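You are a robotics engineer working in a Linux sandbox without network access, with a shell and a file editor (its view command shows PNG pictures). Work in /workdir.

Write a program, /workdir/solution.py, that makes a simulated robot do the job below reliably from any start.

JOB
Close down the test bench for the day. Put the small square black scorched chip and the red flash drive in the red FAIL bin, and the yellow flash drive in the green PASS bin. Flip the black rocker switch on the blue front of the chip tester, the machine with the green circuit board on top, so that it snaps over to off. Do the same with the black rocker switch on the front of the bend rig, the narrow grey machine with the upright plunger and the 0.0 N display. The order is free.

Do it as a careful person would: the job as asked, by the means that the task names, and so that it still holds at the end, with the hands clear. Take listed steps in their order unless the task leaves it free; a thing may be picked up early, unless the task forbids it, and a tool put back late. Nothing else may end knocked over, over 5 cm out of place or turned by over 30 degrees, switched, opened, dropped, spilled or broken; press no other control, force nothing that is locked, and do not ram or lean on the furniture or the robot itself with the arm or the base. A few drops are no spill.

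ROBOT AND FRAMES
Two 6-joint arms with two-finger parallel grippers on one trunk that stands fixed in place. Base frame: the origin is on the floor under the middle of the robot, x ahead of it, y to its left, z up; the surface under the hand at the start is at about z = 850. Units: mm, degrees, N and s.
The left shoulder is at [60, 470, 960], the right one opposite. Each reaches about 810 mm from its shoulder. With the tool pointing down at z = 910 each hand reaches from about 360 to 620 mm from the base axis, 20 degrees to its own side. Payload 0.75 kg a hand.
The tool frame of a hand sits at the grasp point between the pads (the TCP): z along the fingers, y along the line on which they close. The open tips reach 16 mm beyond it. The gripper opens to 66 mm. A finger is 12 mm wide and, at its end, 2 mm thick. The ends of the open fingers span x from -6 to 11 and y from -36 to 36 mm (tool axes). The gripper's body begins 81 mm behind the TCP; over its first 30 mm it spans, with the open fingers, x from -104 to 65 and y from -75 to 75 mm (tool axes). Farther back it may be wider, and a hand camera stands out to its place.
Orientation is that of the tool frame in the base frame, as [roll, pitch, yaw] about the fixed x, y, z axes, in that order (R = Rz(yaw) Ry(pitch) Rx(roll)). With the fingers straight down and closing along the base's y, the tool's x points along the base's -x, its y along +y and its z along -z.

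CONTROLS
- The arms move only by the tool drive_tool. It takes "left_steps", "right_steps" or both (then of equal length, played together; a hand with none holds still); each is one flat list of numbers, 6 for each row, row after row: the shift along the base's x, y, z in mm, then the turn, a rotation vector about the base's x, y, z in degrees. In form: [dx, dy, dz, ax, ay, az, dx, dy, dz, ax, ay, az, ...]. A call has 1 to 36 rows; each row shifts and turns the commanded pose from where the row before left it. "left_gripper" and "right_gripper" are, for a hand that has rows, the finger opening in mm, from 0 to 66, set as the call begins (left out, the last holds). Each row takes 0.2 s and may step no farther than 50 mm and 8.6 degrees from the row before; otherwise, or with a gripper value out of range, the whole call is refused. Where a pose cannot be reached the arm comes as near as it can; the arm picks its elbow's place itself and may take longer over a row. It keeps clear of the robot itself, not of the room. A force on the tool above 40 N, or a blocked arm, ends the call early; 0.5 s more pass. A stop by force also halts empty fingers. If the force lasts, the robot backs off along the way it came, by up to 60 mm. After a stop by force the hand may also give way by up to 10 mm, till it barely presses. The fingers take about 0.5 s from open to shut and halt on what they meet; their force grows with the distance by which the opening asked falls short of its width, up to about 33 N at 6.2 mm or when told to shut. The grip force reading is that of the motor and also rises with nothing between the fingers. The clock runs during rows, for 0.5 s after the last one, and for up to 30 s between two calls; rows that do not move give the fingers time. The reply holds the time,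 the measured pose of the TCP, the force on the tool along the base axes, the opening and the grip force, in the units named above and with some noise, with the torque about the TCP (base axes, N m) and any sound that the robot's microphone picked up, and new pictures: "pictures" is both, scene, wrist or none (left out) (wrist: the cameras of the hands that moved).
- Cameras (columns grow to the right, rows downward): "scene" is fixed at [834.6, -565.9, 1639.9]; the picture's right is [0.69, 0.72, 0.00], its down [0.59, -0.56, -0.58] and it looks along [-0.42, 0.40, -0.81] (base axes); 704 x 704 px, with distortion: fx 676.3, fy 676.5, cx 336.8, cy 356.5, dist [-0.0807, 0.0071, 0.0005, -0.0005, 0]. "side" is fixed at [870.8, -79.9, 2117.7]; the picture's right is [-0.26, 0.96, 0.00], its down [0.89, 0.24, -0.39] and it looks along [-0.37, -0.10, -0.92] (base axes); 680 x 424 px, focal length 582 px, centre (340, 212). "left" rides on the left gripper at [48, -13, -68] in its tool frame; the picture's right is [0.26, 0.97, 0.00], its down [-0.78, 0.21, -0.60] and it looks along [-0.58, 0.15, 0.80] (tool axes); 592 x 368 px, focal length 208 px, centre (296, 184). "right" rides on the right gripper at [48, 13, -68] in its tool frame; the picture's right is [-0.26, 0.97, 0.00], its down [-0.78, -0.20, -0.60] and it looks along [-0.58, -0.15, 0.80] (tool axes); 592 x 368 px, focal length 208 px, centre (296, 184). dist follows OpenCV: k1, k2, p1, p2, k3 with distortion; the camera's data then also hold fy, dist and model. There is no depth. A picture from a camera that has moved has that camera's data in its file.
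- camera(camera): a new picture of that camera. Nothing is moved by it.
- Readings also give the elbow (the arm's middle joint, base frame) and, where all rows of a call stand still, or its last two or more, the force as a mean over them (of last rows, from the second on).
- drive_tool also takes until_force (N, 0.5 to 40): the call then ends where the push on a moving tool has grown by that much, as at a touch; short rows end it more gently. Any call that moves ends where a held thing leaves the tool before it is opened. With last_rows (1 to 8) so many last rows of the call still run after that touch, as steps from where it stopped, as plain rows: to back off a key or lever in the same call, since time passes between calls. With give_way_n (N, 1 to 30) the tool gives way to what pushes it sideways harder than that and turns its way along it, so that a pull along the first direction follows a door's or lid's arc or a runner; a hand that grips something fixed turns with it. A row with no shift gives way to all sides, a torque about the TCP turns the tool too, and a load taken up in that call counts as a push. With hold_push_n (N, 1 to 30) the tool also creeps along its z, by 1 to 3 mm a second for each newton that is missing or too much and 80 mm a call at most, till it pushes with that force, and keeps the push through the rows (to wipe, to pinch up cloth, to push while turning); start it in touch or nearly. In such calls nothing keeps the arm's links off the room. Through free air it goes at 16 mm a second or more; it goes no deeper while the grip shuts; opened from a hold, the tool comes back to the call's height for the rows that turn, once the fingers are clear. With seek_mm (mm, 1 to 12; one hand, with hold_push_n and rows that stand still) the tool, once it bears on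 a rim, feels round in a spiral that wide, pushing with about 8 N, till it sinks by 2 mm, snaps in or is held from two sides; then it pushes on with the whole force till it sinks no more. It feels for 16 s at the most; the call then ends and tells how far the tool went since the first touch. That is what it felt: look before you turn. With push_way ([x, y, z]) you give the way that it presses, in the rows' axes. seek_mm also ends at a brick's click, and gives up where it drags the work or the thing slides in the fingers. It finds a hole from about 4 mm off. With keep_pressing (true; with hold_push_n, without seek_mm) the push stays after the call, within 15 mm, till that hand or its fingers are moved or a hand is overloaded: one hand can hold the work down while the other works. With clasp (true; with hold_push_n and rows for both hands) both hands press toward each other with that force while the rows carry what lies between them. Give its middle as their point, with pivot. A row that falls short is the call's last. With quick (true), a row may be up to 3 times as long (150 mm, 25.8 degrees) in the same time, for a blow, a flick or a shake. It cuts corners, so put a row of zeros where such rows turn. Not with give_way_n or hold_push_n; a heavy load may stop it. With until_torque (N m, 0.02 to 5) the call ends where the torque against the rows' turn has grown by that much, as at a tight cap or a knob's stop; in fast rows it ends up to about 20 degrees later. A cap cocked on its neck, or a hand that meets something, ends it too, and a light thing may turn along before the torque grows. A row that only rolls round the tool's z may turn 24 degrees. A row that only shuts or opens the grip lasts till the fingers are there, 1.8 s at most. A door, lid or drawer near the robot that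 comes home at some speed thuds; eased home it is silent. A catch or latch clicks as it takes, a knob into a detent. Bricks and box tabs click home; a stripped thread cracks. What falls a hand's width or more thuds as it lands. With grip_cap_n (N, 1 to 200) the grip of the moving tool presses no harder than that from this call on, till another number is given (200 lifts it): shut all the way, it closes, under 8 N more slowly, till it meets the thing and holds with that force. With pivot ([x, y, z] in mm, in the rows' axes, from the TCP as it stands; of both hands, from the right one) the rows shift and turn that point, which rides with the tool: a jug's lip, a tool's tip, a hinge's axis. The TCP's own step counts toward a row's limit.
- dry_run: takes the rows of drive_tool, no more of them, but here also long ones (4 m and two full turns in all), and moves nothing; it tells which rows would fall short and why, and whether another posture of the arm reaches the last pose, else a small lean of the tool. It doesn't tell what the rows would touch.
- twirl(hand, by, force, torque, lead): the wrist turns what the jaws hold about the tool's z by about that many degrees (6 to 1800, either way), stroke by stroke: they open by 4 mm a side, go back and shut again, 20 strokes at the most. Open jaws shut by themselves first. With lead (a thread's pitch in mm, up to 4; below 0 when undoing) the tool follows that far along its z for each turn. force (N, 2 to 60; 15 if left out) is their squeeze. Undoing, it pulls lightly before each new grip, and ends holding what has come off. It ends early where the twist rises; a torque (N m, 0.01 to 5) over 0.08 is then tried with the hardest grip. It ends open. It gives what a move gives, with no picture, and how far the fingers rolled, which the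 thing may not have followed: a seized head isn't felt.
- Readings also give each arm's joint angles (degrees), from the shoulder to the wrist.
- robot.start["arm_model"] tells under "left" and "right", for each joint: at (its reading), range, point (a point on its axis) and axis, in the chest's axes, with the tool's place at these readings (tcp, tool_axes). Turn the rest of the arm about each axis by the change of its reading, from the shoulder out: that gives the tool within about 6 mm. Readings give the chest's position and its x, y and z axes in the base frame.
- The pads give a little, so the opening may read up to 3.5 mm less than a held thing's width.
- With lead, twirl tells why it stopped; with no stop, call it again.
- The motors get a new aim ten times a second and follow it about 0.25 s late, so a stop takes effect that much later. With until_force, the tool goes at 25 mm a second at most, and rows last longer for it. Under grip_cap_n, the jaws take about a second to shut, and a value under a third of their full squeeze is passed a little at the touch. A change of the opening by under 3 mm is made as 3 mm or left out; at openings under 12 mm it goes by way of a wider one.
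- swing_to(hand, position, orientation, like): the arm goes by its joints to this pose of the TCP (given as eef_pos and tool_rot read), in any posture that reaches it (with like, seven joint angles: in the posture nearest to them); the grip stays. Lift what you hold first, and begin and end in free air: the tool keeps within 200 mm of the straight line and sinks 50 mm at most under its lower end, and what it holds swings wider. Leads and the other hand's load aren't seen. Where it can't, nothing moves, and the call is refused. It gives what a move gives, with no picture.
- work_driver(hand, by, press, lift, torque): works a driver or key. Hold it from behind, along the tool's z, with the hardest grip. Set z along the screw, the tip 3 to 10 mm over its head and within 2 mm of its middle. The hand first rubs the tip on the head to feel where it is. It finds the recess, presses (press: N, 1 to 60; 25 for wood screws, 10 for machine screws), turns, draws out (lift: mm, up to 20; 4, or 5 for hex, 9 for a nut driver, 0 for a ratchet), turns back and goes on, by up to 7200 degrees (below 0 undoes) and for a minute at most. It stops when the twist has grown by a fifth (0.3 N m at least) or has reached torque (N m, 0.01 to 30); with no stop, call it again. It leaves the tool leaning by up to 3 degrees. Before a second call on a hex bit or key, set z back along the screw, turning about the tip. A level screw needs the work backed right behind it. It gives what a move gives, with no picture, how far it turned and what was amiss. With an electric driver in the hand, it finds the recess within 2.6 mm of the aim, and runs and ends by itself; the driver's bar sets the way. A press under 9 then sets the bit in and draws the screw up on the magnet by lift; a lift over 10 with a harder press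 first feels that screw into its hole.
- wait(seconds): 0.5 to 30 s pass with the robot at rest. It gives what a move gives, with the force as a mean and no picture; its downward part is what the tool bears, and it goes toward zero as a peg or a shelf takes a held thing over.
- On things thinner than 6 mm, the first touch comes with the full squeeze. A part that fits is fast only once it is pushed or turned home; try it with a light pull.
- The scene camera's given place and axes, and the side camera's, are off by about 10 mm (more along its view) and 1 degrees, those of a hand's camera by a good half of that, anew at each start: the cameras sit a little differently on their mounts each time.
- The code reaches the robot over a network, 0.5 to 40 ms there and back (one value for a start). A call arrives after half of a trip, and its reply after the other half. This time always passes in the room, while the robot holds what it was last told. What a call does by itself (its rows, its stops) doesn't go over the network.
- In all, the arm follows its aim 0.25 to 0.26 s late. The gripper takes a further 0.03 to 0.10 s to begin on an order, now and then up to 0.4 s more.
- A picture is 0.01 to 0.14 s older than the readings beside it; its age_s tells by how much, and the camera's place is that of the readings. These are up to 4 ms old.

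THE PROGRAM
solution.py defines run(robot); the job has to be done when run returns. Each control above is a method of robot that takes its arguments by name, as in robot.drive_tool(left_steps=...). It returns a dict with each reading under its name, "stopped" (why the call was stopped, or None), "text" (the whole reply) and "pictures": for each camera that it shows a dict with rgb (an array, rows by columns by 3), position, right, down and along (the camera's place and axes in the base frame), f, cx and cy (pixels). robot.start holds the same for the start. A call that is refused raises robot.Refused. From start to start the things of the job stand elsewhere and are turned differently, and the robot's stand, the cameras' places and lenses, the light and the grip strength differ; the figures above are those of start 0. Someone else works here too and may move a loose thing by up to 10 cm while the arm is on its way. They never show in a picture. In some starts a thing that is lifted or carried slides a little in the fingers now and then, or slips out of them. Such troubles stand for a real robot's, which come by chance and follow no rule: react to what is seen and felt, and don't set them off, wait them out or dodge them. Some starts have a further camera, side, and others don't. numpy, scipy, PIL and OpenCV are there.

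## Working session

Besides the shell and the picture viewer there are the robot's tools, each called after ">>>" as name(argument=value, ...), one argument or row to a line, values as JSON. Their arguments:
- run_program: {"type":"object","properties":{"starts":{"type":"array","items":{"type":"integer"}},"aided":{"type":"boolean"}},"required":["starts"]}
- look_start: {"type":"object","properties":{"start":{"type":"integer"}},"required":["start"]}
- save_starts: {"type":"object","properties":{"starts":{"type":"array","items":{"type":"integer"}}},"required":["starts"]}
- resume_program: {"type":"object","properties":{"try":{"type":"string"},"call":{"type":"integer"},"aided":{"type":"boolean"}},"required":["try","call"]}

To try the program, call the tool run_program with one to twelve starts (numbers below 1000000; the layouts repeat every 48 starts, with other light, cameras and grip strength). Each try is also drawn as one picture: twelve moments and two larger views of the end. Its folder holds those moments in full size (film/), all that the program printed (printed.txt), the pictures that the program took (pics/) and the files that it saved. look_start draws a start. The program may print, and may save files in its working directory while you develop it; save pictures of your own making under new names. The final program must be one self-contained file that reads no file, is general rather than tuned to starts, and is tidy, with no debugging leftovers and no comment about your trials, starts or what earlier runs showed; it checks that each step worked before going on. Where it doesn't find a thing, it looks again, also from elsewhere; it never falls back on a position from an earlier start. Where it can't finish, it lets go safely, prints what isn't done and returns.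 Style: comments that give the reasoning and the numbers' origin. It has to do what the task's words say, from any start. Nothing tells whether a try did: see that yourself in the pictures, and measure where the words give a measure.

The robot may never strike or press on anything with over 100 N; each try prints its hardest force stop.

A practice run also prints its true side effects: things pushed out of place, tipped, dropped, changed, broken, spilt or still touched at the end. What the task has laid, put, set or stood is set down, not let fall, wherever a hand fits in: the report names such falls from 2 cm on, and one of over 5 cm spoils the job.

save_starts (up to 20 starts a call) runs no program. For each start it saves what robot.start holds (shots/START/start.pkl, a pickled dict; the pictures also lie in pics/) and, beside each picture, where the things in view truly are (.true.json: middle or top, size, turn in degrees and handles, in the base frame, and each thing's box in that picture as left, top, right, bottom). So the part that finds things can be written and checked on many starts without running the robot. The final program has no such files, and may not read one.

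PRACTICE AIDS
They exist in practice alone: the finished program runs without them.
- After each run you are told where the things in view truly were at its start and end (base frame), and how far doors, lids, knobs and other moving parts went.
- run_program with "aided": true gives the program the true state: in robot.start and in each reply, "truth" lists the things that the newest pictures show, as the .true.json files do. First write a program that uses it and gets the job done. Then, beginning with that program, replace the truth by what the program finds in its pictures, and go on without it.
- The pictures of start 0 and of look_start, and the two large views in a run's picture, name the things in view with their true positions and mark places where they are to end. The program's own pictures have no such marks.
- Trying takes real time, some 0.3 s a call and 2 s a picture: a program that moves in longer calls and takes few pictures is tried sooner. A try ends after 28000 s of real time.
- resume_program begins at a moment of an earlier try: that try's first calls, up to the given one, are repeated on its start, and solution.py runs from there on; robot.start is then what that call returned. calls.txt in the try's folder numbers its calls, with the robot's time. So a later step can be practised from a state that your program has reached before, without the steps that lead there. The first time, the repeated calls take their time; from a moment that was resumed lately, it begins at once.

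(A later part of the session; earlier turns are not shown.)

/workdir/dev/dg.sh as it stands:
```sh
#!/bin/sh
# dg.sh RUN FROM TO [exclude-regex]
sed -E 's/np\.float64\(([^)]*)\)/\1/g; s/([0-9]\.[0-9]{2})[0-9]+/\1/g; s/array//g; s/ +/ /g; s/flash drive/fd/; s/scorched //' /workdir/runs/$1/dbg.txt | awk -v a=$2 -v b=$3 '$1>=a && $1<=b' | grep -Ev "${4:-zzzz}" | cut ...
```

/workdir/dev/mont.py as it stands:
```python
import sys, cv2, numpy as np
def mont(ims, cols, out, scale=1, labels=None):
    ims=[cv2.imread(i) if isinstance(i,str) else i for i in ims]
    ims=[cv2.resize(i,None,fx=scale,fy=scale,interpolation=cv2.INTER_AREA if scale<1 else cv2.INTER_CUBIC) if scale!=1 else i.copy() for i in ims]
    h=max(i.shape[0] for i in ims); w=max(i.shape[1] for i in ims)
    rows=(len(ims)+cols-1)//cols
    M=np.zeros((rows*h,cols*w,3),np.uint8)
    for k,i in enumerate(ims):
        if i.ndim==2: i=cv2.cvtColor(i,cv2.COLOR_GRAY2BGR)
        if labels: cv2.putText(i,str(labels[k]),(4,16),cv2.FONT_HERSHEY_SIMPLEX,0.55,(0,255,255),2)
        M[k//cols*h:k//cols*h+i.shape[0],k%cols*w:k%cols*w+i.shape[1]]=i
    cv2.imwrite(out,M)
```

>>> run_program(
  starts=[15,16,17,18,19,20,24,31],
)

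```text
start 15: the program ran to its end; ended at 248 s after 159 calls; force stops 0; side effects: none; picture: runs/022_start15/film.png
truly, at the start (base frame, mm): chip tester power switch middle [740.0, -159.0, 888.0], turned to 7.0 degrees (shut -7.0, open 7.0); bend rig power switch middle [764.0, -391.0, 883.0], turned to 7.0 degrees (shut -7.0, open 7.0); flash drive middle [444.0, -228.0, 855.0], turned 11.0 degrees; fail bin middle [405.0, -475.0, 875.0], turned -99.0 degrees; flash drive middle [523.0, -255.0, 855.0], turned 68.0 degrees; pass bin middle [542.0, -114.0, 875.0], turned -67.0 degrees; scorched chip middle [617.0, -241.0, 852.0], turned 99.0 degrees; log book middle [631.0, 205.0, 874.0], turned -82.0 degrees; log book middle [630.0, 205.0, 858.0], turned -82.0 degrees; test board middle [596.0, -372.0, 852.0], turned -81.0 degrees
truly, at the end (base frame, mm): chip tester power switch middle [740.0, -159.0, 888.0], turned to -7.0 degrees (shut -7.0, open 7.0); bend rig power switch middle [764.0, -391.0, 883.0], turned to -7.0 degrees (shut -7.0, open 7.0); flash drive middle [407.0, -481.0, 858.0], turned -77.0 degrees; fail bin middle [405.0, -475.0, 875.0], turned -99.0 degrees; flash drive middle [537.0, -112.0, 858.0], turned 111.0 degrees; pass bin middle [537.0, -117.0, 875.0], turned -67.0 degrees; scorched chip middle [443.0, -482.0, 855.0], turned 162.0 degrees; flash module middle [591.0, -518.0, 851.0], turned -79.0 degrees; test board middle [596.0, -372.0, 852.0], turned -81.0 degrees; memory card middle [606.0, -617.0, 852.0], turned -74.0 degrees; flash module middle [645.0, -508.0, 851.0], turned -90.0 degrees; log book middle [631.0, 205.0, 874.0], turned -82.0 degrees; test board middle [701.0, -366.0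, 852.0], turned -88.0 degrees; log book middle [630.0, 205.0, 858.0], turned -82.0 degrees; memory module middle [717.0, -526.0, 852.0], turned -82.0 degrees; cleanroom wiper middle [631.0, -731.0, 853.0], its own corners [[570.0, -686.0, 851.0], [569.0, -692.0, 851.0], [574.0, -693.0, 852.0], [580.0, -688.0, 854.0]], 30% lying open
truly, parts that move: chip tester power switch turns from -7 (shut) to 7 (open) degrees: 7 at the start, -7 to 7 on the way, -7 at the end; bend rig power switch turns from -7 (shut) to 7 (open) degrees: 7 at the start, -7 to 7 on the way, -7 at the end; bend rig zero button slides from 0 (shut) to 2 (open) mm: -0 at the start, -0 to -0 on the way, -0 at the end; bend rig ram slides from 0 (shut) to 20 (open) mm: -0 at the start, -0 to -0 on the way, -0 at the end; chip tester start button slides from 0 (shut) to 2 (open) mm: -0 at the start, -0 to -0 on the way, -0 at the end; chip tester test dial turns from -30 (shut) to 30 (open) degrees: -30 at the start, -30 to -30 on the way, -30 at the end; chip tester socket lid turns from 0 (shut) to 105 (open) degrees: -0 at the start, -0 to -0 on the way, -0 at the end
Setback: the yellow flash drive has moved.
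The bench is closed down.

start 16: the program ran to its end; ended at 224 s after 147 calls; force stops 1, the hardest at 40 N; side effects: none; picture: runs/022_start16/film.png
truly, at the start (base frame, mm): chip tester power switch middle [761.0, -154.0, 888.0], turned to 7.0 degrees (shut -7.0, open 7.0); bend rig power switch middle [737.0, -386.0, 883.0], turned to 7.0 degrees (shut -7.0, open 7.0); flash drive middle [357.0, -200.0, 855.0], turned -83.0 degrees; fail bin middle [368.0, -339.0, 875.0], turned -122.0 degrees; flash drive middle [613.0, -164.0, 855.0], turned 17.0 degrees; pass bin middle [423.0, -18.0, 875.0], turned 134.0 degrees; scorched chip middle [604.0, -219.0, 852.0], turned -29.0 degrees; flash module middle [554.0, -477.0, 851.0], turned -91.0 degrees; test board middle [589.0, -335.0, 852.0], turned -93.0 degrees; flash module middle [609.0, -478.0, 851.0], turned -102.0 degrees; memory card middle [548.0, -577.0, 852.0], turned -86.0 degrees; test bench drives drawer middle [399.0, -94.0, 667.0], slid to 0.0 (shut 0.0, open 380.0); test board middle [693.0, -351.0, 852.0], turned -100.0 degrees; memory module middle [676.0, -510.0, 852.0], turned -94.0 degrees; bend rig zero button middle [744.0, -345.0, 894.0], slid to -0.0 (shut 0.0, open 2.0); cleanroom wiper middle [539.0, -692.0, 853.0], its own corners [[487.0, -636.0, 851.0], [485.0, -641.0, 851.0], [490.0, -643.0, 852.0], [497.0, -640.0, 854.0]], 30% lying open
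truly, at the end (base frame, mm): chip tester power switch middle [761.0, -154.0, 888.0], turned to -7.0 degrees (shut -7.0, open 7.0); bend rig power switch middle [737.0, -386.0, 883.0], turned to -7.0 degrees (shut -7.0, open 7.0); flash drive middle [360.0, -344.0, 858.0], turned -140.0 degrees; fail bin middle [365.0, -341.0, 875.0], turned -122.0 degrees; flash drive middle [417.0, -22.0, 858.0], turned 52.0 degrees; pass bin middle [423.0, -18.0, 875.0], turned 134.0 degrees; scorched chip middle [398.0, -361.0, 855.0], turned -49.0 degrees; flash module middle [554.0, -477.0, 851.0], turned -91.0 degrees; memory card middle [548.0, -577.0, 852.0], turned -86.0 degrees; flash module middle [609.0, -478.0, 851.0], turned -102.0 degrees; test board middle [589.0, -335.0, 852.0], turned -93.0 degrees; cleanroom wiper middle [539.0, -692.0, 853.0], its own corners [[487.0, -636.0, 851.0], [485.0, -641.0, 851.0], [490.0, -643.0, 852.0], [497.0, -640.0, 854.0]], 30% lying open; memory module middle [676.0, -510.0, 852.0], turned -94.0 degrees; test board middle [693.0, -351.0, 852.0], turned -100.0 degrees; bend rig zero button middle [744.0, -345.0, 894.0], slid to -0.0 (shut 0.0, open 2.0); desiccator door middle [744.0, -675.0, 1114.0], turned to 0.0 degrees (shut 0.0, open 105.0)
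truly, parts that move: chip tester power switch turns from -7 (shut) to 7 (open) degrees: 7 at the start, -7 to 7 on the way, -7 at the end; bend rig power switch turns from -7 (shut) to 7 (open) degrees: 7 at the start, -7 to 7 on the way, -7 at the end; test bench drives drawer slides from 0 (shut) to 380 (open) mm: 0 at the start, 0 to 0 on the way, 0 at the end; bend rig zero button slides from 0 (shut) to 2 (open) mm: -0 at the start, -0 to -0 on the way, -0 at the end; desiccator door turns from 0 (shut) to 105 (open) degrees: 0 at the start, 0 to 0 on the way, 0 at the end; bend rig ram slides from 0 (shut) to 20 (open) mm: -0 at the start, -0 to -0 on the way, -0 at the end; chip tester start button slides from 0 (shut) to 2 (open) mm: -0 at the start, -0 to -0 on the way, -0 at the end; chip tester test dial turns from -30 (shut) to 30 (open) degrees: -30 at the start, -30 to -30 on the way, -30 at the end
The bench is closed down.

start 17: the program ran to its end; ended at 231 s after 146 calls; force stops 0; side effects: none; picture: runs/022_start17/film.png
truly, at the start (base frame, mm): chip tester power switch middle [711.0, -146.0, 888.0], turned to 7.0 degrees (shut -7.0, open 7.0); bend rig power switch middle [721.0, -379.0, 883.0], turned to 7.0 degrees (shut -7.0, open 7.0); flash drive middle [292.0, -126.0, 855.0], turned 27.0 degrees; fail bin middle [344.0, -436.0, 875.0], turned -80.0 degrees; flash drive middle [506.0, -153.0, 855.0], turned -152.0 degrees; pass bin middle [311.0, -6.0, 875.0], turned -77.0 degrees; scorched chip middle [585.0, -219.0, 852.0], turned 100.0 degrees; test board middle [560.0, -351.0, 852.0], turned -84.0 degrees; flash module middle [546.0, -497.0, 851.0], turned -82.0 degrees; flash module middle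 [601.0, -489.0, 851.0], turned -93.0 degrees; memory card middle [556.0, -596.0, 852.0], turned -77.0 degrees; test board middle [665.0, -351.0, 852.0], turned -91.0 degrees; bend rig zero button middle [722.0, -338.0, 894.0], slid to -0.0 (shut 0.0, open 2.0); memory module middle [672.0, -511.0, 852.0], turned -85.0 degrees; chip tester test dial middle [700.0, -37.0, 894.0], turned to -30.0 degrees (shut -30.0, open 30.0); log book middle [623.0, 223.0, 874.0], turned -86.0 degrees
truly, at the end (base frame, mm): chip tester power switch middle [711.0, -146.0, 888.0], turned to -7.0 degrees (shut -7.0, open 7.0); bend rig power switch middle [721.0, -379.0, 883.0], turned to -7.0 degrees (shut -7.0, open 7.0); flash drive middle [352.0, -435.0, 858.0], turned 7.0 degrees; fail bin middle [344.0, -436.0, 875.0], turned -80.0 degrees; flash drive middle [308.0, -12.0, 858.0], turned -104.0 degrees; pass bin middle [311.0, -6.0, 875.0], turned -77.0 degrees; scorched chip middle [310.0, -443.0, 855.0], turned 4.0 degrees; flash module middle [546.0, -497.0, 851.0], turned -82.0 degrees; memory card middle [556.0, -596.0, 852.0], turned -77.0 degrees; test board middle [560.0, -351.0, 852.0], turned -84.0 degrees; flash module middle [601.0, -489.0, 851.0], turned -93.0 degrees; cleanroom wiper middle [570.0, -711.0, 853.0], its own corners [[511.0, -663.0, 851.0], [509.0, -669.0, 851.0], [514.0, -670.0, 852.0], [521.0, -666.0, 854.0]], 30% lying open; memory module middle [672.0, -511.0, 852.0], turned -85.0 degrees; test board middle [665.0, -351.0, 852.0], turned -91.0 degrees; log book middle [623.0, 223.0, 874.0], turned -86.0 degrees; log book middle [622.0, 223.0, 858.0], turned -85.0 degrees
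truly, parts that move: chip tester power switch turns from -7 (shut) to 7 (open) degrees: 7 at the start, -7 to 7 on the way, -7 at the end; bend rig power switch turns from -7 (shut) to 7 (open) degrees: 7 at the start, -7 to 7 on the way, -7 at the end; bend rig zero button slides from 0 (shut) to 2 (open) mm: -0 at the start, -0 to -0 on the way, -0 at the end; chip tester test dial turns from -30 (shut) to 30 (open) degrees: -30 at the start, -30 to -30 on the way, -30 at the end; bend rig ram slides from 0 (shut) to 20 (open) mm: -0 at the start, -0 to -0 on the way, -0 at the end; chip tester start button slides from 0 (shut) to 2 (open) mm: -0 at the start, -0 to -0 on the way, -0 at the end; desiccator door turns from 0 (shut) to 105 (open) degrees: 0 at the start, 0 to 0 on the way, 0 at the end; chip tester socket lid turns from 0 (shut) to 105 (open) degrees: -0 at the start, -0 to -0 on the way, -0 at the end
The bench is closed down.

start 18: the program ran to its end; ended at 251 s after 154 calls; force stops 0; side effects: none; picture: runs/022_start18/film.png
truly, at the start (base frame, mm): chip tester power switch middle [723.0, -253.0, 888.0], turned to 7.0 degrees (shut -7.0, open 7.0); bend rig power switch middle [708.0, -485.0, 883.0], turned to 7.0 degrees (shut -7.0, open 7.0); flash drive middle [254.0, -354.0, 855.0], turned 8.0 degrees; fail bin middle [334.0, -558.0, 875.0], turned 73.0 degrees; flash drive middle [460.0, -293.0, 855.0], turned 179.0 degrees; pass bin middle [318.0, -112.0, 875.0], turned -77.0 degrees; scorched chip middle [558.0, -321.0, 852.0], turned -30.0 degrees; test board middle [523.0, -447.0, 852.0], turned -91.0 degrees; flash module middle [493.0, -591.0, 851.0], turned -89.0 degrees; flash module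 middle [548.0, -589.0, 851.0], turned -100.0 degrees; test board middle [627.0, -459.0, 852.0], turned -98.0 degrees; memory card middle [492.0, -691.0, 852.0], turned -84.0 degrees; test bench drives drawer middle [359.0, -206.0, 667.0], slid to 0.0 (shut 0.0, open 380.0); plastic tweezers middle [673.0, -307.0, 854.0], turned -86.0 degrees; memory module middle [617.0, -619.0, 852.0], turned -92.0 degrees; bend rig zero button middle [713.0, -444.0, 894.0], slid to -0.0 (shut 0.0, open 2.0)
truly, at the end (base frame, mm): chip tester power switch middle [723.0, -253.0, 888.0], turned to -7.0 degrees (shut -7.0, open 7.0); bend rig power switch middle [708.0, -485.0, 883.0], turned to -7.0 degrees (shut -7.0, open 7.0); flash drive middle [330.0, -565.0, 858.0], turned -108.0 degrees; fail bin middle [334.0, -558.0, 875.0], turned 73.0 degrees; flash drive middle [319.0, -118.0, 858.0], turned -80.0 degrees; pass bin middle [318.0, -112.0, 875.0], turned -77.0 degrees; scorched chip middle [370.0, -570.0, 855.0], turned 165.0 degrees; test board middle [523.0, -447.0, 852.0], turned -91.0 degrees; flash module middle [493.0, -591.0, 851.0], turned -89.0 degrees; flash module middle [548.0, -589.0, 851.0], turned -100.0 degrees; memory card middle [492.0, -691.0, 852.0], turned -84.0 degrees; test board middle [627.0, -459.0, 852.0], turned -98.0 degrees; memory module middle [617.0, -619.0, 852.0], turned -92.0 degrees; bend rig zero button middle [713.0, -444.0, 894.0], slid to -0.0 (shut 0.0, open 2.0); plastic tweezers middle [673.0, -307.0, 854.0], turned -86.0 degrees; cleanroom wiper middle [521.0, -798.0, 853.0], its own corners [[467.0, -744.0, 851.0], [465.0, -749.0, 851.0], [470.0, -751.0, 852.0], [477.0, -748.0, 854.0]], 30% lying open
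truly, parts that move: chip tester power switch turns from -7 (shut) to 7 (open) degrees: 7 at the start, -7 to 7 on the way, -7 at the end; bend rig power switch turns from -7 (shut) to 7 (open) degrees: 7 at the start, -7 to 7 on the way, -7 at the end; test bench drives drawer slides from 0 (shut) to 380 (open) mm: 0 at the start, 0 to 0 on the way, 0 at the end; bend rig zero button slides from 0 (shut) to 2 (open) mm: -0 at the start, -0 to -0 on the way, -0 at the end; bend rig ram slides from 0 (shut) to 20 (open) mm: -0 at the start, -0 to -0 on the way, -0 at the end; chip tester start button slides from 0 (shut) to 2 (open) mm: -0 at the start, -0 to -0 on the way, -0 at the end; chip tester test dial turns from -30 (shut) to 30 (open) degrees: -30 at the start, -30 to -30 on the way, -30 at the end; chip tester socket lid turns from 0 (shut) to 105 (open) degrees: -0 at the start, -0 to -0 on the way, -0 at the end
Setback: the yellow flash drive has moved.
The bench is closed down.

start 19: the program ran to its end; ended at 246 s after 156 calls; force stops 0; side effects: none; picture: runs/022_start19/film.png
truly, at the start (base frame, mm): chip tester power switch middle [750.0, -150.0, 888.0], turned to 7.0 degrees (shut -7.0, open 7.0); bend rig power switch middle [776.0, -381.0, 883.0], turned to 7.0 degrees (shut -7.0, open 7.0); flash drive middle [367.0, -232.0, 855.0], turned -84.0 degrees; fail bin middle [353.0, -413.0, 875.0], turned 172.0 degrees; flash drive middle [538.0, -170.0, 855.0], turned 35.0 degrees; pass bin middle [474.0, -20.0, 875.0], turned -156.0 degrees; scorched chip middle [594.0, -254.0, 852.0], turned -108.0 degrees; test board middle [609.0, -364.0, 852.0], turned -81.0 degrees; flash module middle [605.0,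 -510.0, 851.0], turned -79.0 degrees; flash module middle [659.0, -499.0, 851.0], turned -90.0 degrees; memory card middle [621.0, -609.0, 852.0], turned -74.0 degrees; test board middle [714.0, -358.0, 852.0], turned -88.0 degrees; memory module middle [731.0, -517.0, 852.0], turned -82.0 degrees; bend rig zero button middle [773.0, -340.0, 894.0], slid to -0.0 (shut 0.0, open 2.0); test bench drives drawer middle [383.0, -168.0, 667.0], slid to 0.0 (shut 0.0, open 380.0); plastic tweezers middle [731.0, -200.0, 854.0], turned -76.0 degrees
truly, at the end (base frame, mm): chip tester power switch middle [750.0, -150.0, 888.0], turned to -7.0 degrees (shut -7.0, open 7.0); bend rig power switch middle [776.0, -381.0, 883.0], turned to -7.0 degrees (shut -7.0, open 7.0); flash drive middle [346.0, -411.0, 858.0], turned 174.0 degrees; fail bin middle [353.0, -413.0, 875.0], turned 172.0 degrees; flash drive middle [483.0, -27.0, 858.0], turned 46.0 degrees; pass bin middle [474.0, -20.0, 875.0], turned -156.0 degrees; scorched chip middle [358.0, -375.0, 855.0], turned -82.0 degrees; flash module middle [605.0, -510.0, 851.0], turned -79.0 degrees; test board middle [609.0, -364.0, 852.0], turned -81.0 degrees; memory card middle [621.0, -609.0, 852.0], turned -74.0 degrees; flash module middle [659.0, -499.0, 851.0], turned -90.0 degrees; log book middle [637.0, 213.0, 874.0], turned -82.0 degrees; log book middle [637.0, 213.0, 858.0], turned -81.0 degrees
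truly, parts that move: chip tester power switch turns from -7 (shut) to 7 (open) degrees: 7 at the start, -7 to 7 on the way, -7 at the end; bend rig power switch turns from -7 (shut) to 7 (open) degrees: 7 at the start, -7 to 7 on the way, -7 at the end; bend rig zero button slides from 0 (shut) to 2 (open) mm: -0 at the start, -0 to -0 on the way, -0 at the end; test bench drives drawer slides from 0 (shut) to 380 (open) mm: 0 at the start, 0 to 0 on the way, 0 at the end; bend rig ram slides from 0 (shut) to 20 (open) mm: -0 at the start, -0 to -0 on the way, -0 at the end; chip tester start button slides from 0 (shut) to 2 (open) mm: -0 at the start, -0 to -0 on the way, -0 at the end; chip tester test dial turns from -30 (shut) to 30 (open) degrees: -30 at the start, -30 to -30 on the way, -30 at the end; chip tester socket lid turns from 0 (shut) to 105 (open) degrees: -0 at the start, -0 to -0 on the way, -0 at the end
Setback: the scorched chip has moved.
The bench is closed down.

start 20: the program ran to its end; ended at 237 s after 147 calls; force stops 0; side effects: none; picture: runs/022_start20/film.png
truly, at the start (base frame, mm): chip tester power switch middle [743.0, 486.0, 888.0], turned to 7.0 degrees (shut -7.0, open 7.0); bend rig power switch middle [766.0, 254.0, 883.0], turned to 7.0 degrees (shut -7.0, open 7.0); flash drive middle [407.0, 367.0, 855.0], turned -130.0 degrees; fail bin middle [436.0, 125.0, 875.0], turned 156.0 degrees; flash drive middle [476.0, 406.0, 855.0], turned -158.0 degrees; pass bin middle [403.0, 712.0, 875.0], turned 67.0 degrees; scorched chip middle [541.0, 385.0, 852.0], turned -117.0 degrees; memory card middle [568.0, 24.0, 852.0], turned -74.0 degrees; flash module middle [553.0, 123.0, 851.0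], turned -79.0 degrees; test board middle [559.0, 269.0, 852.0], turned -81.0 degrees; flash module middle [608.0, 133.0, 851.0], turned -90.0 degrees; cleanroom wiper middle [632.0, -86.0, 853.0], its own corners [[571.0, -41.0, 851.0], [569.0, -47.0, 851.0], [574.0, -48.0, 852.0], [581.0, -43.0, 854.0]], 30% lying open; plastic tweezers middle [684.0, 432.0, 854.0], turned -76.0 degrees; test board middle [664.0, 274.0, 852.0], turned -88.0 degrees; memory module middle [680.0, 115.0, 852.0], turned -82.0 degrees; chip tester start button middle [741.0, 529.0, 899.0], slid to -0.0 (shut 0.0, open 2.0)
truly, at the end (base frame, mm): chip tester power switch middle [743.0, 486.0, 888.0], turned to -7.0 degrees (shut -7.0, open 7.0); bend rig power switch middle [766.0, 254.0, 883.0], turned to -7.0 degrees (shut -7.0, open 7.0); flash drive middle [440.0, 150.0, 858.0], turned 169.0 degrees; fail bin middle [436.0, 125.0, 875.0], turned 156.0 degrees; flash drive middle [409.0, 705.0, 858.0], turned -116.0 degrees; pass bin middle [403.0, 712.0, 875.0], turned 67.0 degrees; scorched chip middle [429.0, 103.0, 855.0], turned -124.0 degrees; test board middle [559.0, 269.0, 852.0], turned -81.0 degrees; solid-state drive middle [645.0, -456.0, 855.0], turned 6.0 degrees; solid-state drive middle [635.0, -351.0, 855.0], turned 5.0 degrees; plastic tweezers middle [684.0, 432.0, 854.0], turned -76.0 degrees; test bench drives drawer middle [376.0, 472.0, 667.0], slid to 0.0 (shut 0.0, open 380.0); antistatic foam pad middle [674.0, -574.0, 863.0]; solid-state drive middle [625.0, -247.0, 855.0], turned 8.0 degrees; chip tester start button middle [741.0, 529.0, 899.0], slid to -0.0 (shut 0.0, open 2.0); test board middle [664.0, 274.0, 852.0], turned -88.0 degrees
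truly, parts that move: chip tester power switch turns from -7 (shut) to 7 (open) degrees: 7 at the start, -7 to 7 on the way, -7 at the end; bend rig power switch turns from -7 (shut) to 7 (open) degrees: 7 at the start, -7 to 7 on the way, -7 at the end; chip tester start button slides from 0 (shut) to 2 (open) mm: -0 at the start, -0 to -0 on the way, -0 at the end; test bench drives drawer slides from 0 (shut) to 380 (open) mm: 0 at the start, 0 to 0 on the way, 0 at the end; bend rig zero button slides from 0 (shut) to 2 (open) mm: -0 at the start, -0 to -0 on the way, -0 at the end; chip tester test dial turns from -30 (shut) to 30 (open) degrees: -30 at the start, -30 to -30 on the way, -30 at the end; bend rig ram slides from 0 (shut) to 20 (open) mm: -0 at the start, -0 to -0 on the way, -0 at the end; drive copier mode dial turns from -60 (shut) to 60 (open) degrees: -60 at the start, -60 to -60 on the way, -60 at the end
The bench is closed down.

start 24: the program ran to its end; ended at 340 s after 208 calls; force stops 2, the hardest at 40 N; side effects: none; picture: runs/022_start24/film.png
truly, at the start (base frame, mm): chip tester power switch middle [742.0, -90.0, 888.0], turned to 7.0 degrees (shut -7.0, open 7.0); bend rig power switch middle [721.0, -322.0, 883.0], turned to 7.0 degrees (shut -7.0, open 7.0); flash drive middle [343.0, -102.0, 855.0], turned 135.0 degrees; fail bin middle [410.0, -360.0, 875.0], turned -101.0 degrees; flash drive middle [539.0, -57.0, 855.0], turned -16.0 degrees; pass bin middle [476.0, 85.0, 875.0], turned 64.0 degrees; scorched chip middle [606.0, -127.0, 852.0], turned -176.0 degrees; flash module middle [536.0, -416.0, 851.0], turned -90.0 degrees; test board middle [569.0, -273.0, 852.0], turned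 -92.0 degrees; flash module middle [592.0, -415.0, 851.0], turned -101.0 degrees; test bench drives drawer middle [379.0, -35.0, 667.0], slid to 0.0 (shut 0.0, open 380.0); memory card middle [533.0, -516.0, 852.0], turned -85.0 degrees; test board middle [673.0, -287.0, 852.0], turned -99.0 degrees; memory module middle [659.0, -446.0, 852.0], turned -93.0 degrees; bend rig zero button middle [727.0, -281.0, 894.0], slid to -0.0 (shut 0.0, open 2.0); cleanroom wiper middle [528.0, -631.0, 853.0], its own corners [[476.0, -576.0, 851.0], [473.0, -581.0, 851.0], [478.0, -583.0, 852.0], [485.0, -580.0, 854.0]], 30% lying open
truly, at the end (base frame, mm): chip tester power switch middle [742.0, -90.0, 888.0], turned to -7.0 degrees (shut -7.0, open 7.0); bend rig power switch middle [721.0, -322.0, 883.0], turned to -7.0 degrees (shut -7.0, open 7.0); flash drive middle [399.0, -354.0, 858.0], turned 77.0 degrees; fail bin middle [410.0, -360.0, 875.0], turned -101.0 degrees; flash drive middle [564.0, 136.0, 858.0], turned 73.0 degrees; pass bin middle [561.0, 126.0, 875.0], turned 64.0 degrees; scorched chip middle [442.0, -370.0, 855.0], turned -143.0 degrees; memory card middle [533.0, -516.0, 852.0], turned -85.0 degrees; flash module middle [536.0, -416.0, 851.0], turned -90.0 degrees; cleanroom wiper middle [528.0, -631.0, 853.0], its own corners [[476.0, -576.0, 851.0], [473.0, -581.0, 851.0], [478.0, -583.0, 852.0], [485.0, -580.0, 854.0]], 30% lying open; flash module middle [592.0, -415.0, 851.0], turned -101.0 degrees; test board middle [569.0, -273.0, 852.0], turned -92.0 degrees; memory module middle [659.0, -446.0, 852.0], turned -93.0 degrees; desiccator door middle [733.0, -610.0, 1114.0], turned to 0.0 degrees (shut 0.0, open 105.0); solid-state drive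 middle [539.0, -792.0, 855.0], turned -3.0 degrees; antistatic brush middle [683.0, -633.0, 857.0], turned -92.0 degrees
truly, parts that move: chip tester power switch turns from -7 (shut) to 7 (open) degrees: 7 at the start, -7 to 7 on the way, -7 at the end; bend rig power switch turns from -7 (shut) to 7 (open) degrees: 7 at the start, -7 to 7 on the way, -7 at the end; test bench drives drawer slides from 0 (shut) to 380 (open) mm: 0 at the start, 0 to 0 on the way, 0 at the end; bend rig zero button slides from 0 (shut) to 2 (open) mm: -0 at the start, -0 to -0 on the way, -0 at the end; desiccator door turns from 0 (shut) to 105 (open) degrees: 0 at the start, 0 to 0 on the way, 0 at the end; bend rig ram slides from 0 (shut) to 20 (open) mm: -0 at the start, -0 to -0 on the way, -0 at the end; chip tester start button slides from 0 (shut) to 2 (open) mm: -0 at the start, -0 to -0 on the way, -0 at the end; chip tester test dial turns from -30 (shut) to 30 (open) degrees: -30 at the start, -30 to -30 on the way, -30 at the end
Setback: the place for the yellow flash drive has changed.
The bench is closed down.

start 31: the program ran to its end; ended at 333 s after 195 calls; force stops 0; side effects: chip d tipped; picture: runs/022_start31/film.png
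truly, at the start (base frame, mm): chip tester power switch middle [732.0, 133.0, 888.0], turned to 7.0 degrees (shut -7.0, open 7.0); bend rig power switch middle [719.0, -100.0, 883.0], turned to 7.0 degrees (shut -7.0, open 7.0); flash drive middle [311.0, 96.0, 855.0], turned 149.0 degrees; fail bin middle [278.0, -131.0, 875.0], turned -176.0 degrees; flash drive middle [527.0, 153.0, 855.0], turned -42.0 degrees; pass bin middle [396.0, 320.0, 875.0], turned 150.0 degrees; scorched chip middle [554.0, 79.0, 852.0], turned 18.0 degrees; flash module middle [507.0, -198.0, 851.0], turned -88.0 degrees; test board middle [535.0, -54.0, 852.0], turned -90.0 degrees; flash module middle [562.0, -196.0, 851.0], turned -99.0 degrees; memory card middle [506.0, -298.0, 852.0], turned -83.0 degrees; test bench drives drawer middle [368.0, 176.0, 667.0], slid to 0.0 (shut 0.0, open 380.0); test board middle [639.0, -65.0, 852.0], turned -97.0 degrees; memory module middle [630.0, -225.0, 852.0], turned -91.0 degrees
truly, at the end (base frame, mm): chip tester power switch middle [732.0, 133.0, 888.0], turned to -7.0 degrees (shut -7.0, open 7.0); bend rig power switch middle [719.0, -100.0, 883.0], turned to -7.0 degrees (shut -7.0, open 7.0); flash drive middle [278.0, -105.0, 861.0], turned 97.0 degrees; fail bin middle [278.0, -131.0, 875.0], turned -176.0 degrees; flash drive middle [407.0, 318.0, 858.0], turned -24.0 degrees; pass bin middle [396.0, 320.0, 875.0], turned 150.0 degrees; scorched chip middle [276.0, -117.0, 855.0], turned 16.0 degrees; cleanroom wiper middle [536.0, -415.0, 853.0], its own corners [[482.0, -361.0, 851.0], [480.0, -367.0, 851.0], [485.0, -369.0, 852.0], [492.0, -365.0, 854.0]], 30% lying open; solid-state drive middle [521.0, -574.0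, 855.0], turned -1.0 degrees; memory card middle [506.0, -298.0, 852.0], turned -83.0 degrees; solid-state drive middle [515.0, -679.0, 855.0], turned -4.0 degrees; solvent dispenser middle [632.0, -565.0, 894.0], turned -93.0 degrees; log book middle [681.0, 510.0, 874.0], turned -91.0 degrees; log book middle [680.0, 510.0, 858.0], turned -91.0 degrees; antistatic brush middle [660.0, -410.0, 857.0], turned -90.0 degrees; flash module middle [507.0, -198.0, 851.0], turned -88.0 degrees
truly, parts that move: chip tester power switch turns from -7 (shut) to 7 (open) degrees: 7 at the start, -7 to 7 on the way, -7 at the end; bend rig power switch turns from -7 (shut) to 7 (open) degrees: 7 at the start, -7 to 7 on the way, -7 at the end; test bench drives drawer slides from 0 (shut) to 380 (open) mm: 0 at the start, 0 to 0 on the way, 0 at the end; desiccator nitrogen valve turns from 0 (shut) to 90 (open) degrees: -0 at the start, -0 to -0 on the way, -0 at the end; chip tester test dial turns from -30 (shut) to 30 (open) degrees: -30 at the start, -30 to -30 on the way, -30 at the end; chip tester start button slides from 0 (shut) to 2 (open) mm: -0 at the start, -0 to -0 on the way, -0 at the end; desiccator door turns from 0 (shut) to 105 (open) degrees: 0 at the start, 0 to 0 on the way, 0 at the end; bend rig zero button slides from 0 (shut) to 2 (open) mm: -0 at the start, -0 to -0 on the way, -0 at the end
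Setback: the scorched chip left the fingers.
The bench is closed down.
```

```bash
cd /workdir; sh dev/dg.sh 022_start31 30 135 'close|push|stage|refine'
```

```text
33 landed -3.20
35 width 17.8
37 release 17.02 [397.3 311.9 872.2] [-25.1 12.6 111.4 0. 56. -0. ]
43 landed 0.70
48 see PASS bin [394.5 311.5] 59 0.83 None
48 see red fd [311.6 87.2] 147 0.72 None
48 see yellow fd [399. 312.1] 155 0.81 PASS bin
48 choice left 26.29 (54.84, 110.99)
48 choice right 128.17 (72.93, 118.70)
50 see FAIL bin [ 267. -137.] 93 0.87 None
52 see chip [547.2 69.8] 17 0.86 None
52 grasp 27.38 [547. 70.6 867.9] 51.0 [-34.6 49.8 51.7 -17.7 59.7 44.9]
62 landed -3.08
64 width 25.9
66 release 65.34 [ 265.3 -103.2 873.5] [-68.9 48.1 51.4 -4.6 66.2 17.6]
67 !!! stopped in row 10 (left hand): the held thing left the tool; the commanded pose is now the measured one None
68 >>> Setback: the chip left the fingers.
85 cal right 8 [ 50.9 12.8 -76.8] [ 0. 0.8 -0.6 -0.4 0.7 0.1] 504
85 panel chip tester [742.3 134.1 885.5] -2.6 0.79
85 panel bend rig [728. -98.7 880.9] -2.4 0.85
87 see FAIL bin [ 278.5 -128.5] 95 0.9 None
87 see PASS bin [396. 318.] 61 0.66 None
87 see chip [339.3 15.5] 82 0.76 None
87 see red fd [315.6 91.1] 149 0.69 None
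87 choice left 3.28 (63.14, 91.24)
87 choice right 2.75 (29.06, 120.76)
89 see FAIL bin [ 278. -129.] 95 0.91 None
89 see chip [340. 15.2] 83 0.77 None
91 see chip [340.3 15. ] 82 0.78 None
91 see red fd [316.5 90.9] 148 0.61 None
91 grasp 2.76 [340.6 17.4 866.6] 51.0 [ 59.4 44.8 57.8 2. 72.8 -23.1]
103 landed -4.68
105 width 25.9
107 release 29.60 [ 279.4 -116.4 872.6] [ 59.9 17.6 103.8 -4.3 55.1 46.9]
113 landed -0.75
118 see FAIL bin [ 278.5 -129.5] 95 0.89 None
118 see chip [ 276.2 -114.8] 16 0.79 FAIL bin
118 see red fd [316.3 90.6] 149 0.67 None
118 choice left 31.47 (50.49, 80.90)
118 choice right 85.10 (18.11, 110.10)
121 see FAIL bin [ 268. -138.] 93 0.77 None
121 see chip [ 265. -123.5] 15 0.7 FAIL bin
123 see red fd [309.4 84.1] 148 0.87 None
123 see yellow fd [396.6 309.4] 156 0.77 None
123 grasp 2.08 [311.5 82.8 866. ] 43.0 [-57. 27.7 88.4 0. 63.9 -25. ]
134 landed -2.55
```

View /workdir/runs/022_start31/film.png

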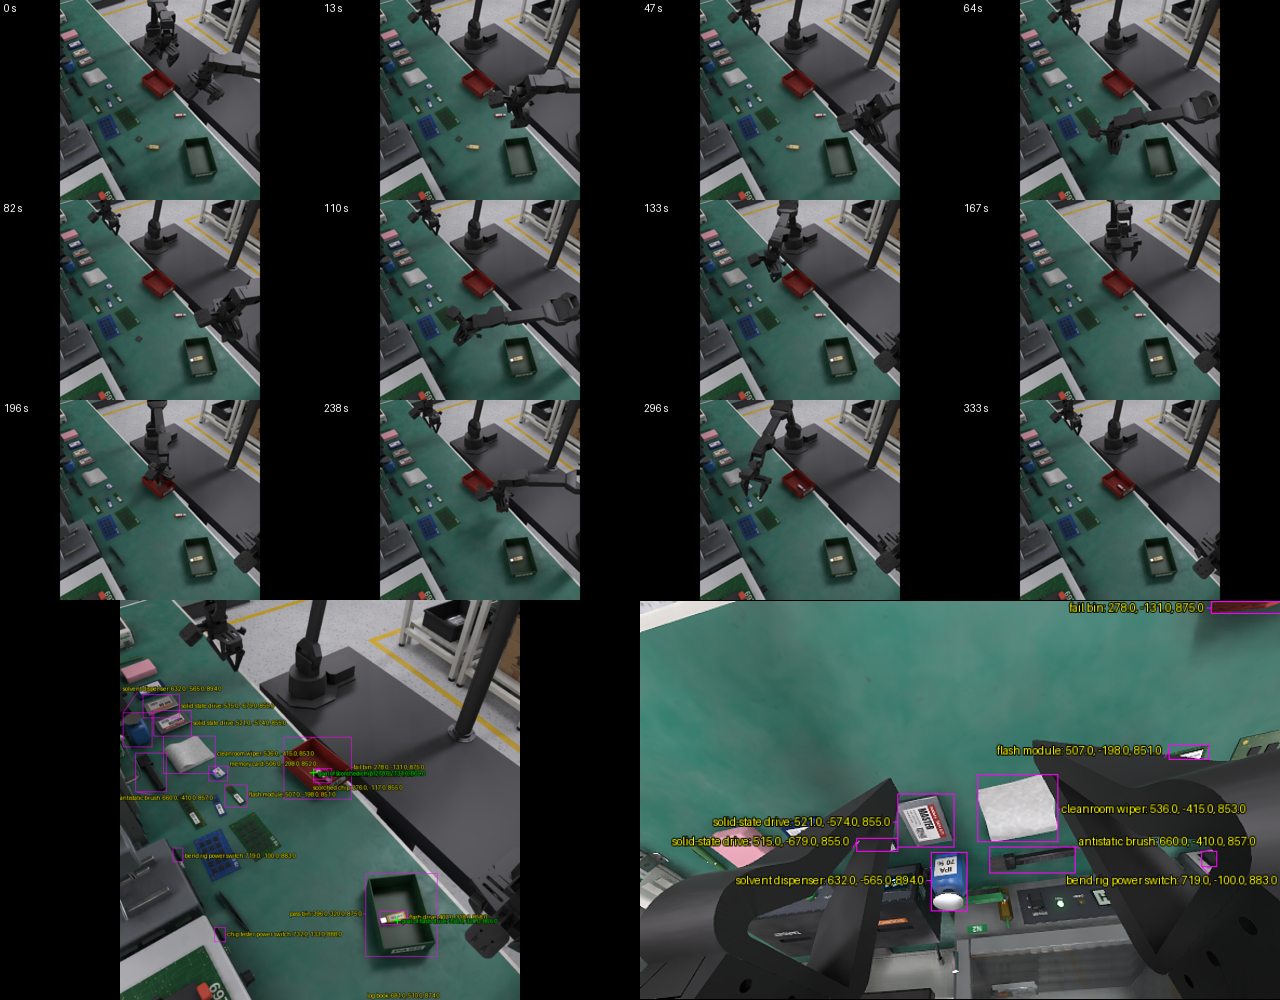

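```bash
cd /workdir && cat dev/x7.py dev/jb.py dev/sub.py dev/ld.py; cp -r parts dev/parts_022
```

```text
# deliberate drops of the chip, to exercise the recovery
_sd=Job.set_down; MODES=['board','edge','rim']
def _s(self,arm,plan,floor,is_clear):
    k=arm.load.kind; rng=np.random.default_rng(int(abs(plan.pose[0][0])*10))
    if k is CHIP and MODES and floor==BIN_FLOOR:
        mode=MODES.pop(0); own=self.known[FAIL_BIN]
        self.park(self.other(arm)); self.wide=[]; self.rise(arm)
        p,R=arm.pose; g=plan.above
        if mode=='rim':
            for share in np.linspace(0,1,120):
                goal=(p+share*(g[0]-p),turn(share*turn_between(R,g[1]))@R)
                if beyond_outline(own,arm.load.lying(goal,0).place)<5: break
        else:
            rig=arm.panels[RIG]; t=rig.place+rot_z(rig.yaw)@([-160,65,0] if mode=='board' else [-185,92,0])+rng.uniform(-6,6,3)
            R=tool_turn(bearing(t-SHOULDER[arm.side]),np.degrees(np.arccos(-arm.load.up[2])))
            goal=(np.r_[t[:2]-arm.load.lying((np.zeros(3),R),0).place,940],R)
        self.go(arm,arm.sweep(goal)); arm.settle(goal,2)
        print('DROP',len(LOG),mode)
        arm.drive([STILL]*2,grip=36); arm.drive([STILL]*4,grip=0); self.check_load(arm)
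    _sd(self,arm,plan,floor,is_clear)
Job.set_down=_s
_pk=Job.pick; _did=set()
def _p(self,arm,thing):
    if thing.kind not in _did:
        _did.add(thing.kind); self.draw_clear(arm,thing); raise Setback('forced slide')
    _pk(self,arm,thing)
Job.switch_off=lambda s,m:s.done.add(m)
SORTING=SORTING[1:2]
Job.check_bins=lambda s:None
from ld import *
class Rb: pass
def job(run,upto=60):
    L,C=load(run); r=Rb(); r.start=L[0][2]; J=Job(r)
    for a in J.arms:
        a.joint_error,a.mount=C[a.side]
        vs=[a.view(Reading.of(a.side,o)) for n,k,o in L[1:upto] if a.side in (o.get('pictures') or {})][:8]
        if vs: a.mat=mat_colour(vs)
    return L,J
def sub(f,*pairs):
    f='/workdir/parts/'+f; s=open(f).read()
    for a,b in pairs:
        assert s.count(a)==1,(f,a,s.count(a))
        s=s.replace(a,b)
    open(f,'w').write(s)
def between(f,a,b,new):
    f='/workdir/parts/'+f; s=open(f).read(); i=s.index(a); j=s.index(b,i) if b else len(s)
    open(f,'w').write(s[:i]+new+s[j:])
import glob,pickle,json,time
exec(''.join(open(f).read() for f in sorted(glob.glob('/workdir/parts/p*.py'))))
from mont import mont
np.set_printoptions(precision=2,suppress=True,linewidth=200)
def nominal_mount(r):
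    c=given_camera(r.picture); return r.pose[1].T@(c[0]-r.pose[0]),r.pose[1].T@c[1]
def dbg(*a): pass
def load(run):
    d=sorted(glob.glob(f'/workdir/runs/{run}*'))[-1] if '_' not in run or not run[-1].isdigit() else f'/workdir/runs/{run}'
    L,C=pickle.load(open(d+'/log.pkl','rb'))
    for n,k,o in L:
        for p in (o.get('pictures') or {}).values():
            if p['rgb'].ndim<3: p['rgb']=cv2.imdecode(p['rgb'],1)
    return L,C
def pics(L,ids,out,cols=3,scale=1):
    ims=[];lab=[]
    for i in ids:
        for c,p in (L[i][2].get('pictures') or {}).items(): ims.append(np.ascontiguousarray(p['rgb'][...,::-1])); lab.append(f'{i} {c}')
    mont(ims,cols,'/workdir/v/'+out,scale,lab)
def trace(L,C,h,a,b):
    for i in range(a,b+1):
        n,k,o=L[i]; r=Reading.of(h,o); p,R=r.true_pose(C[h][0]); s=np.reshape(k.get(h+'_steps',[0]*6),(-1,6))
        print(i,len(s),s.sum(0).round(1),p.round(1),'F',o[h+'_wrist_force'],'w',r.opening,r.joints,(o['stopped'] or '')[:40])
```

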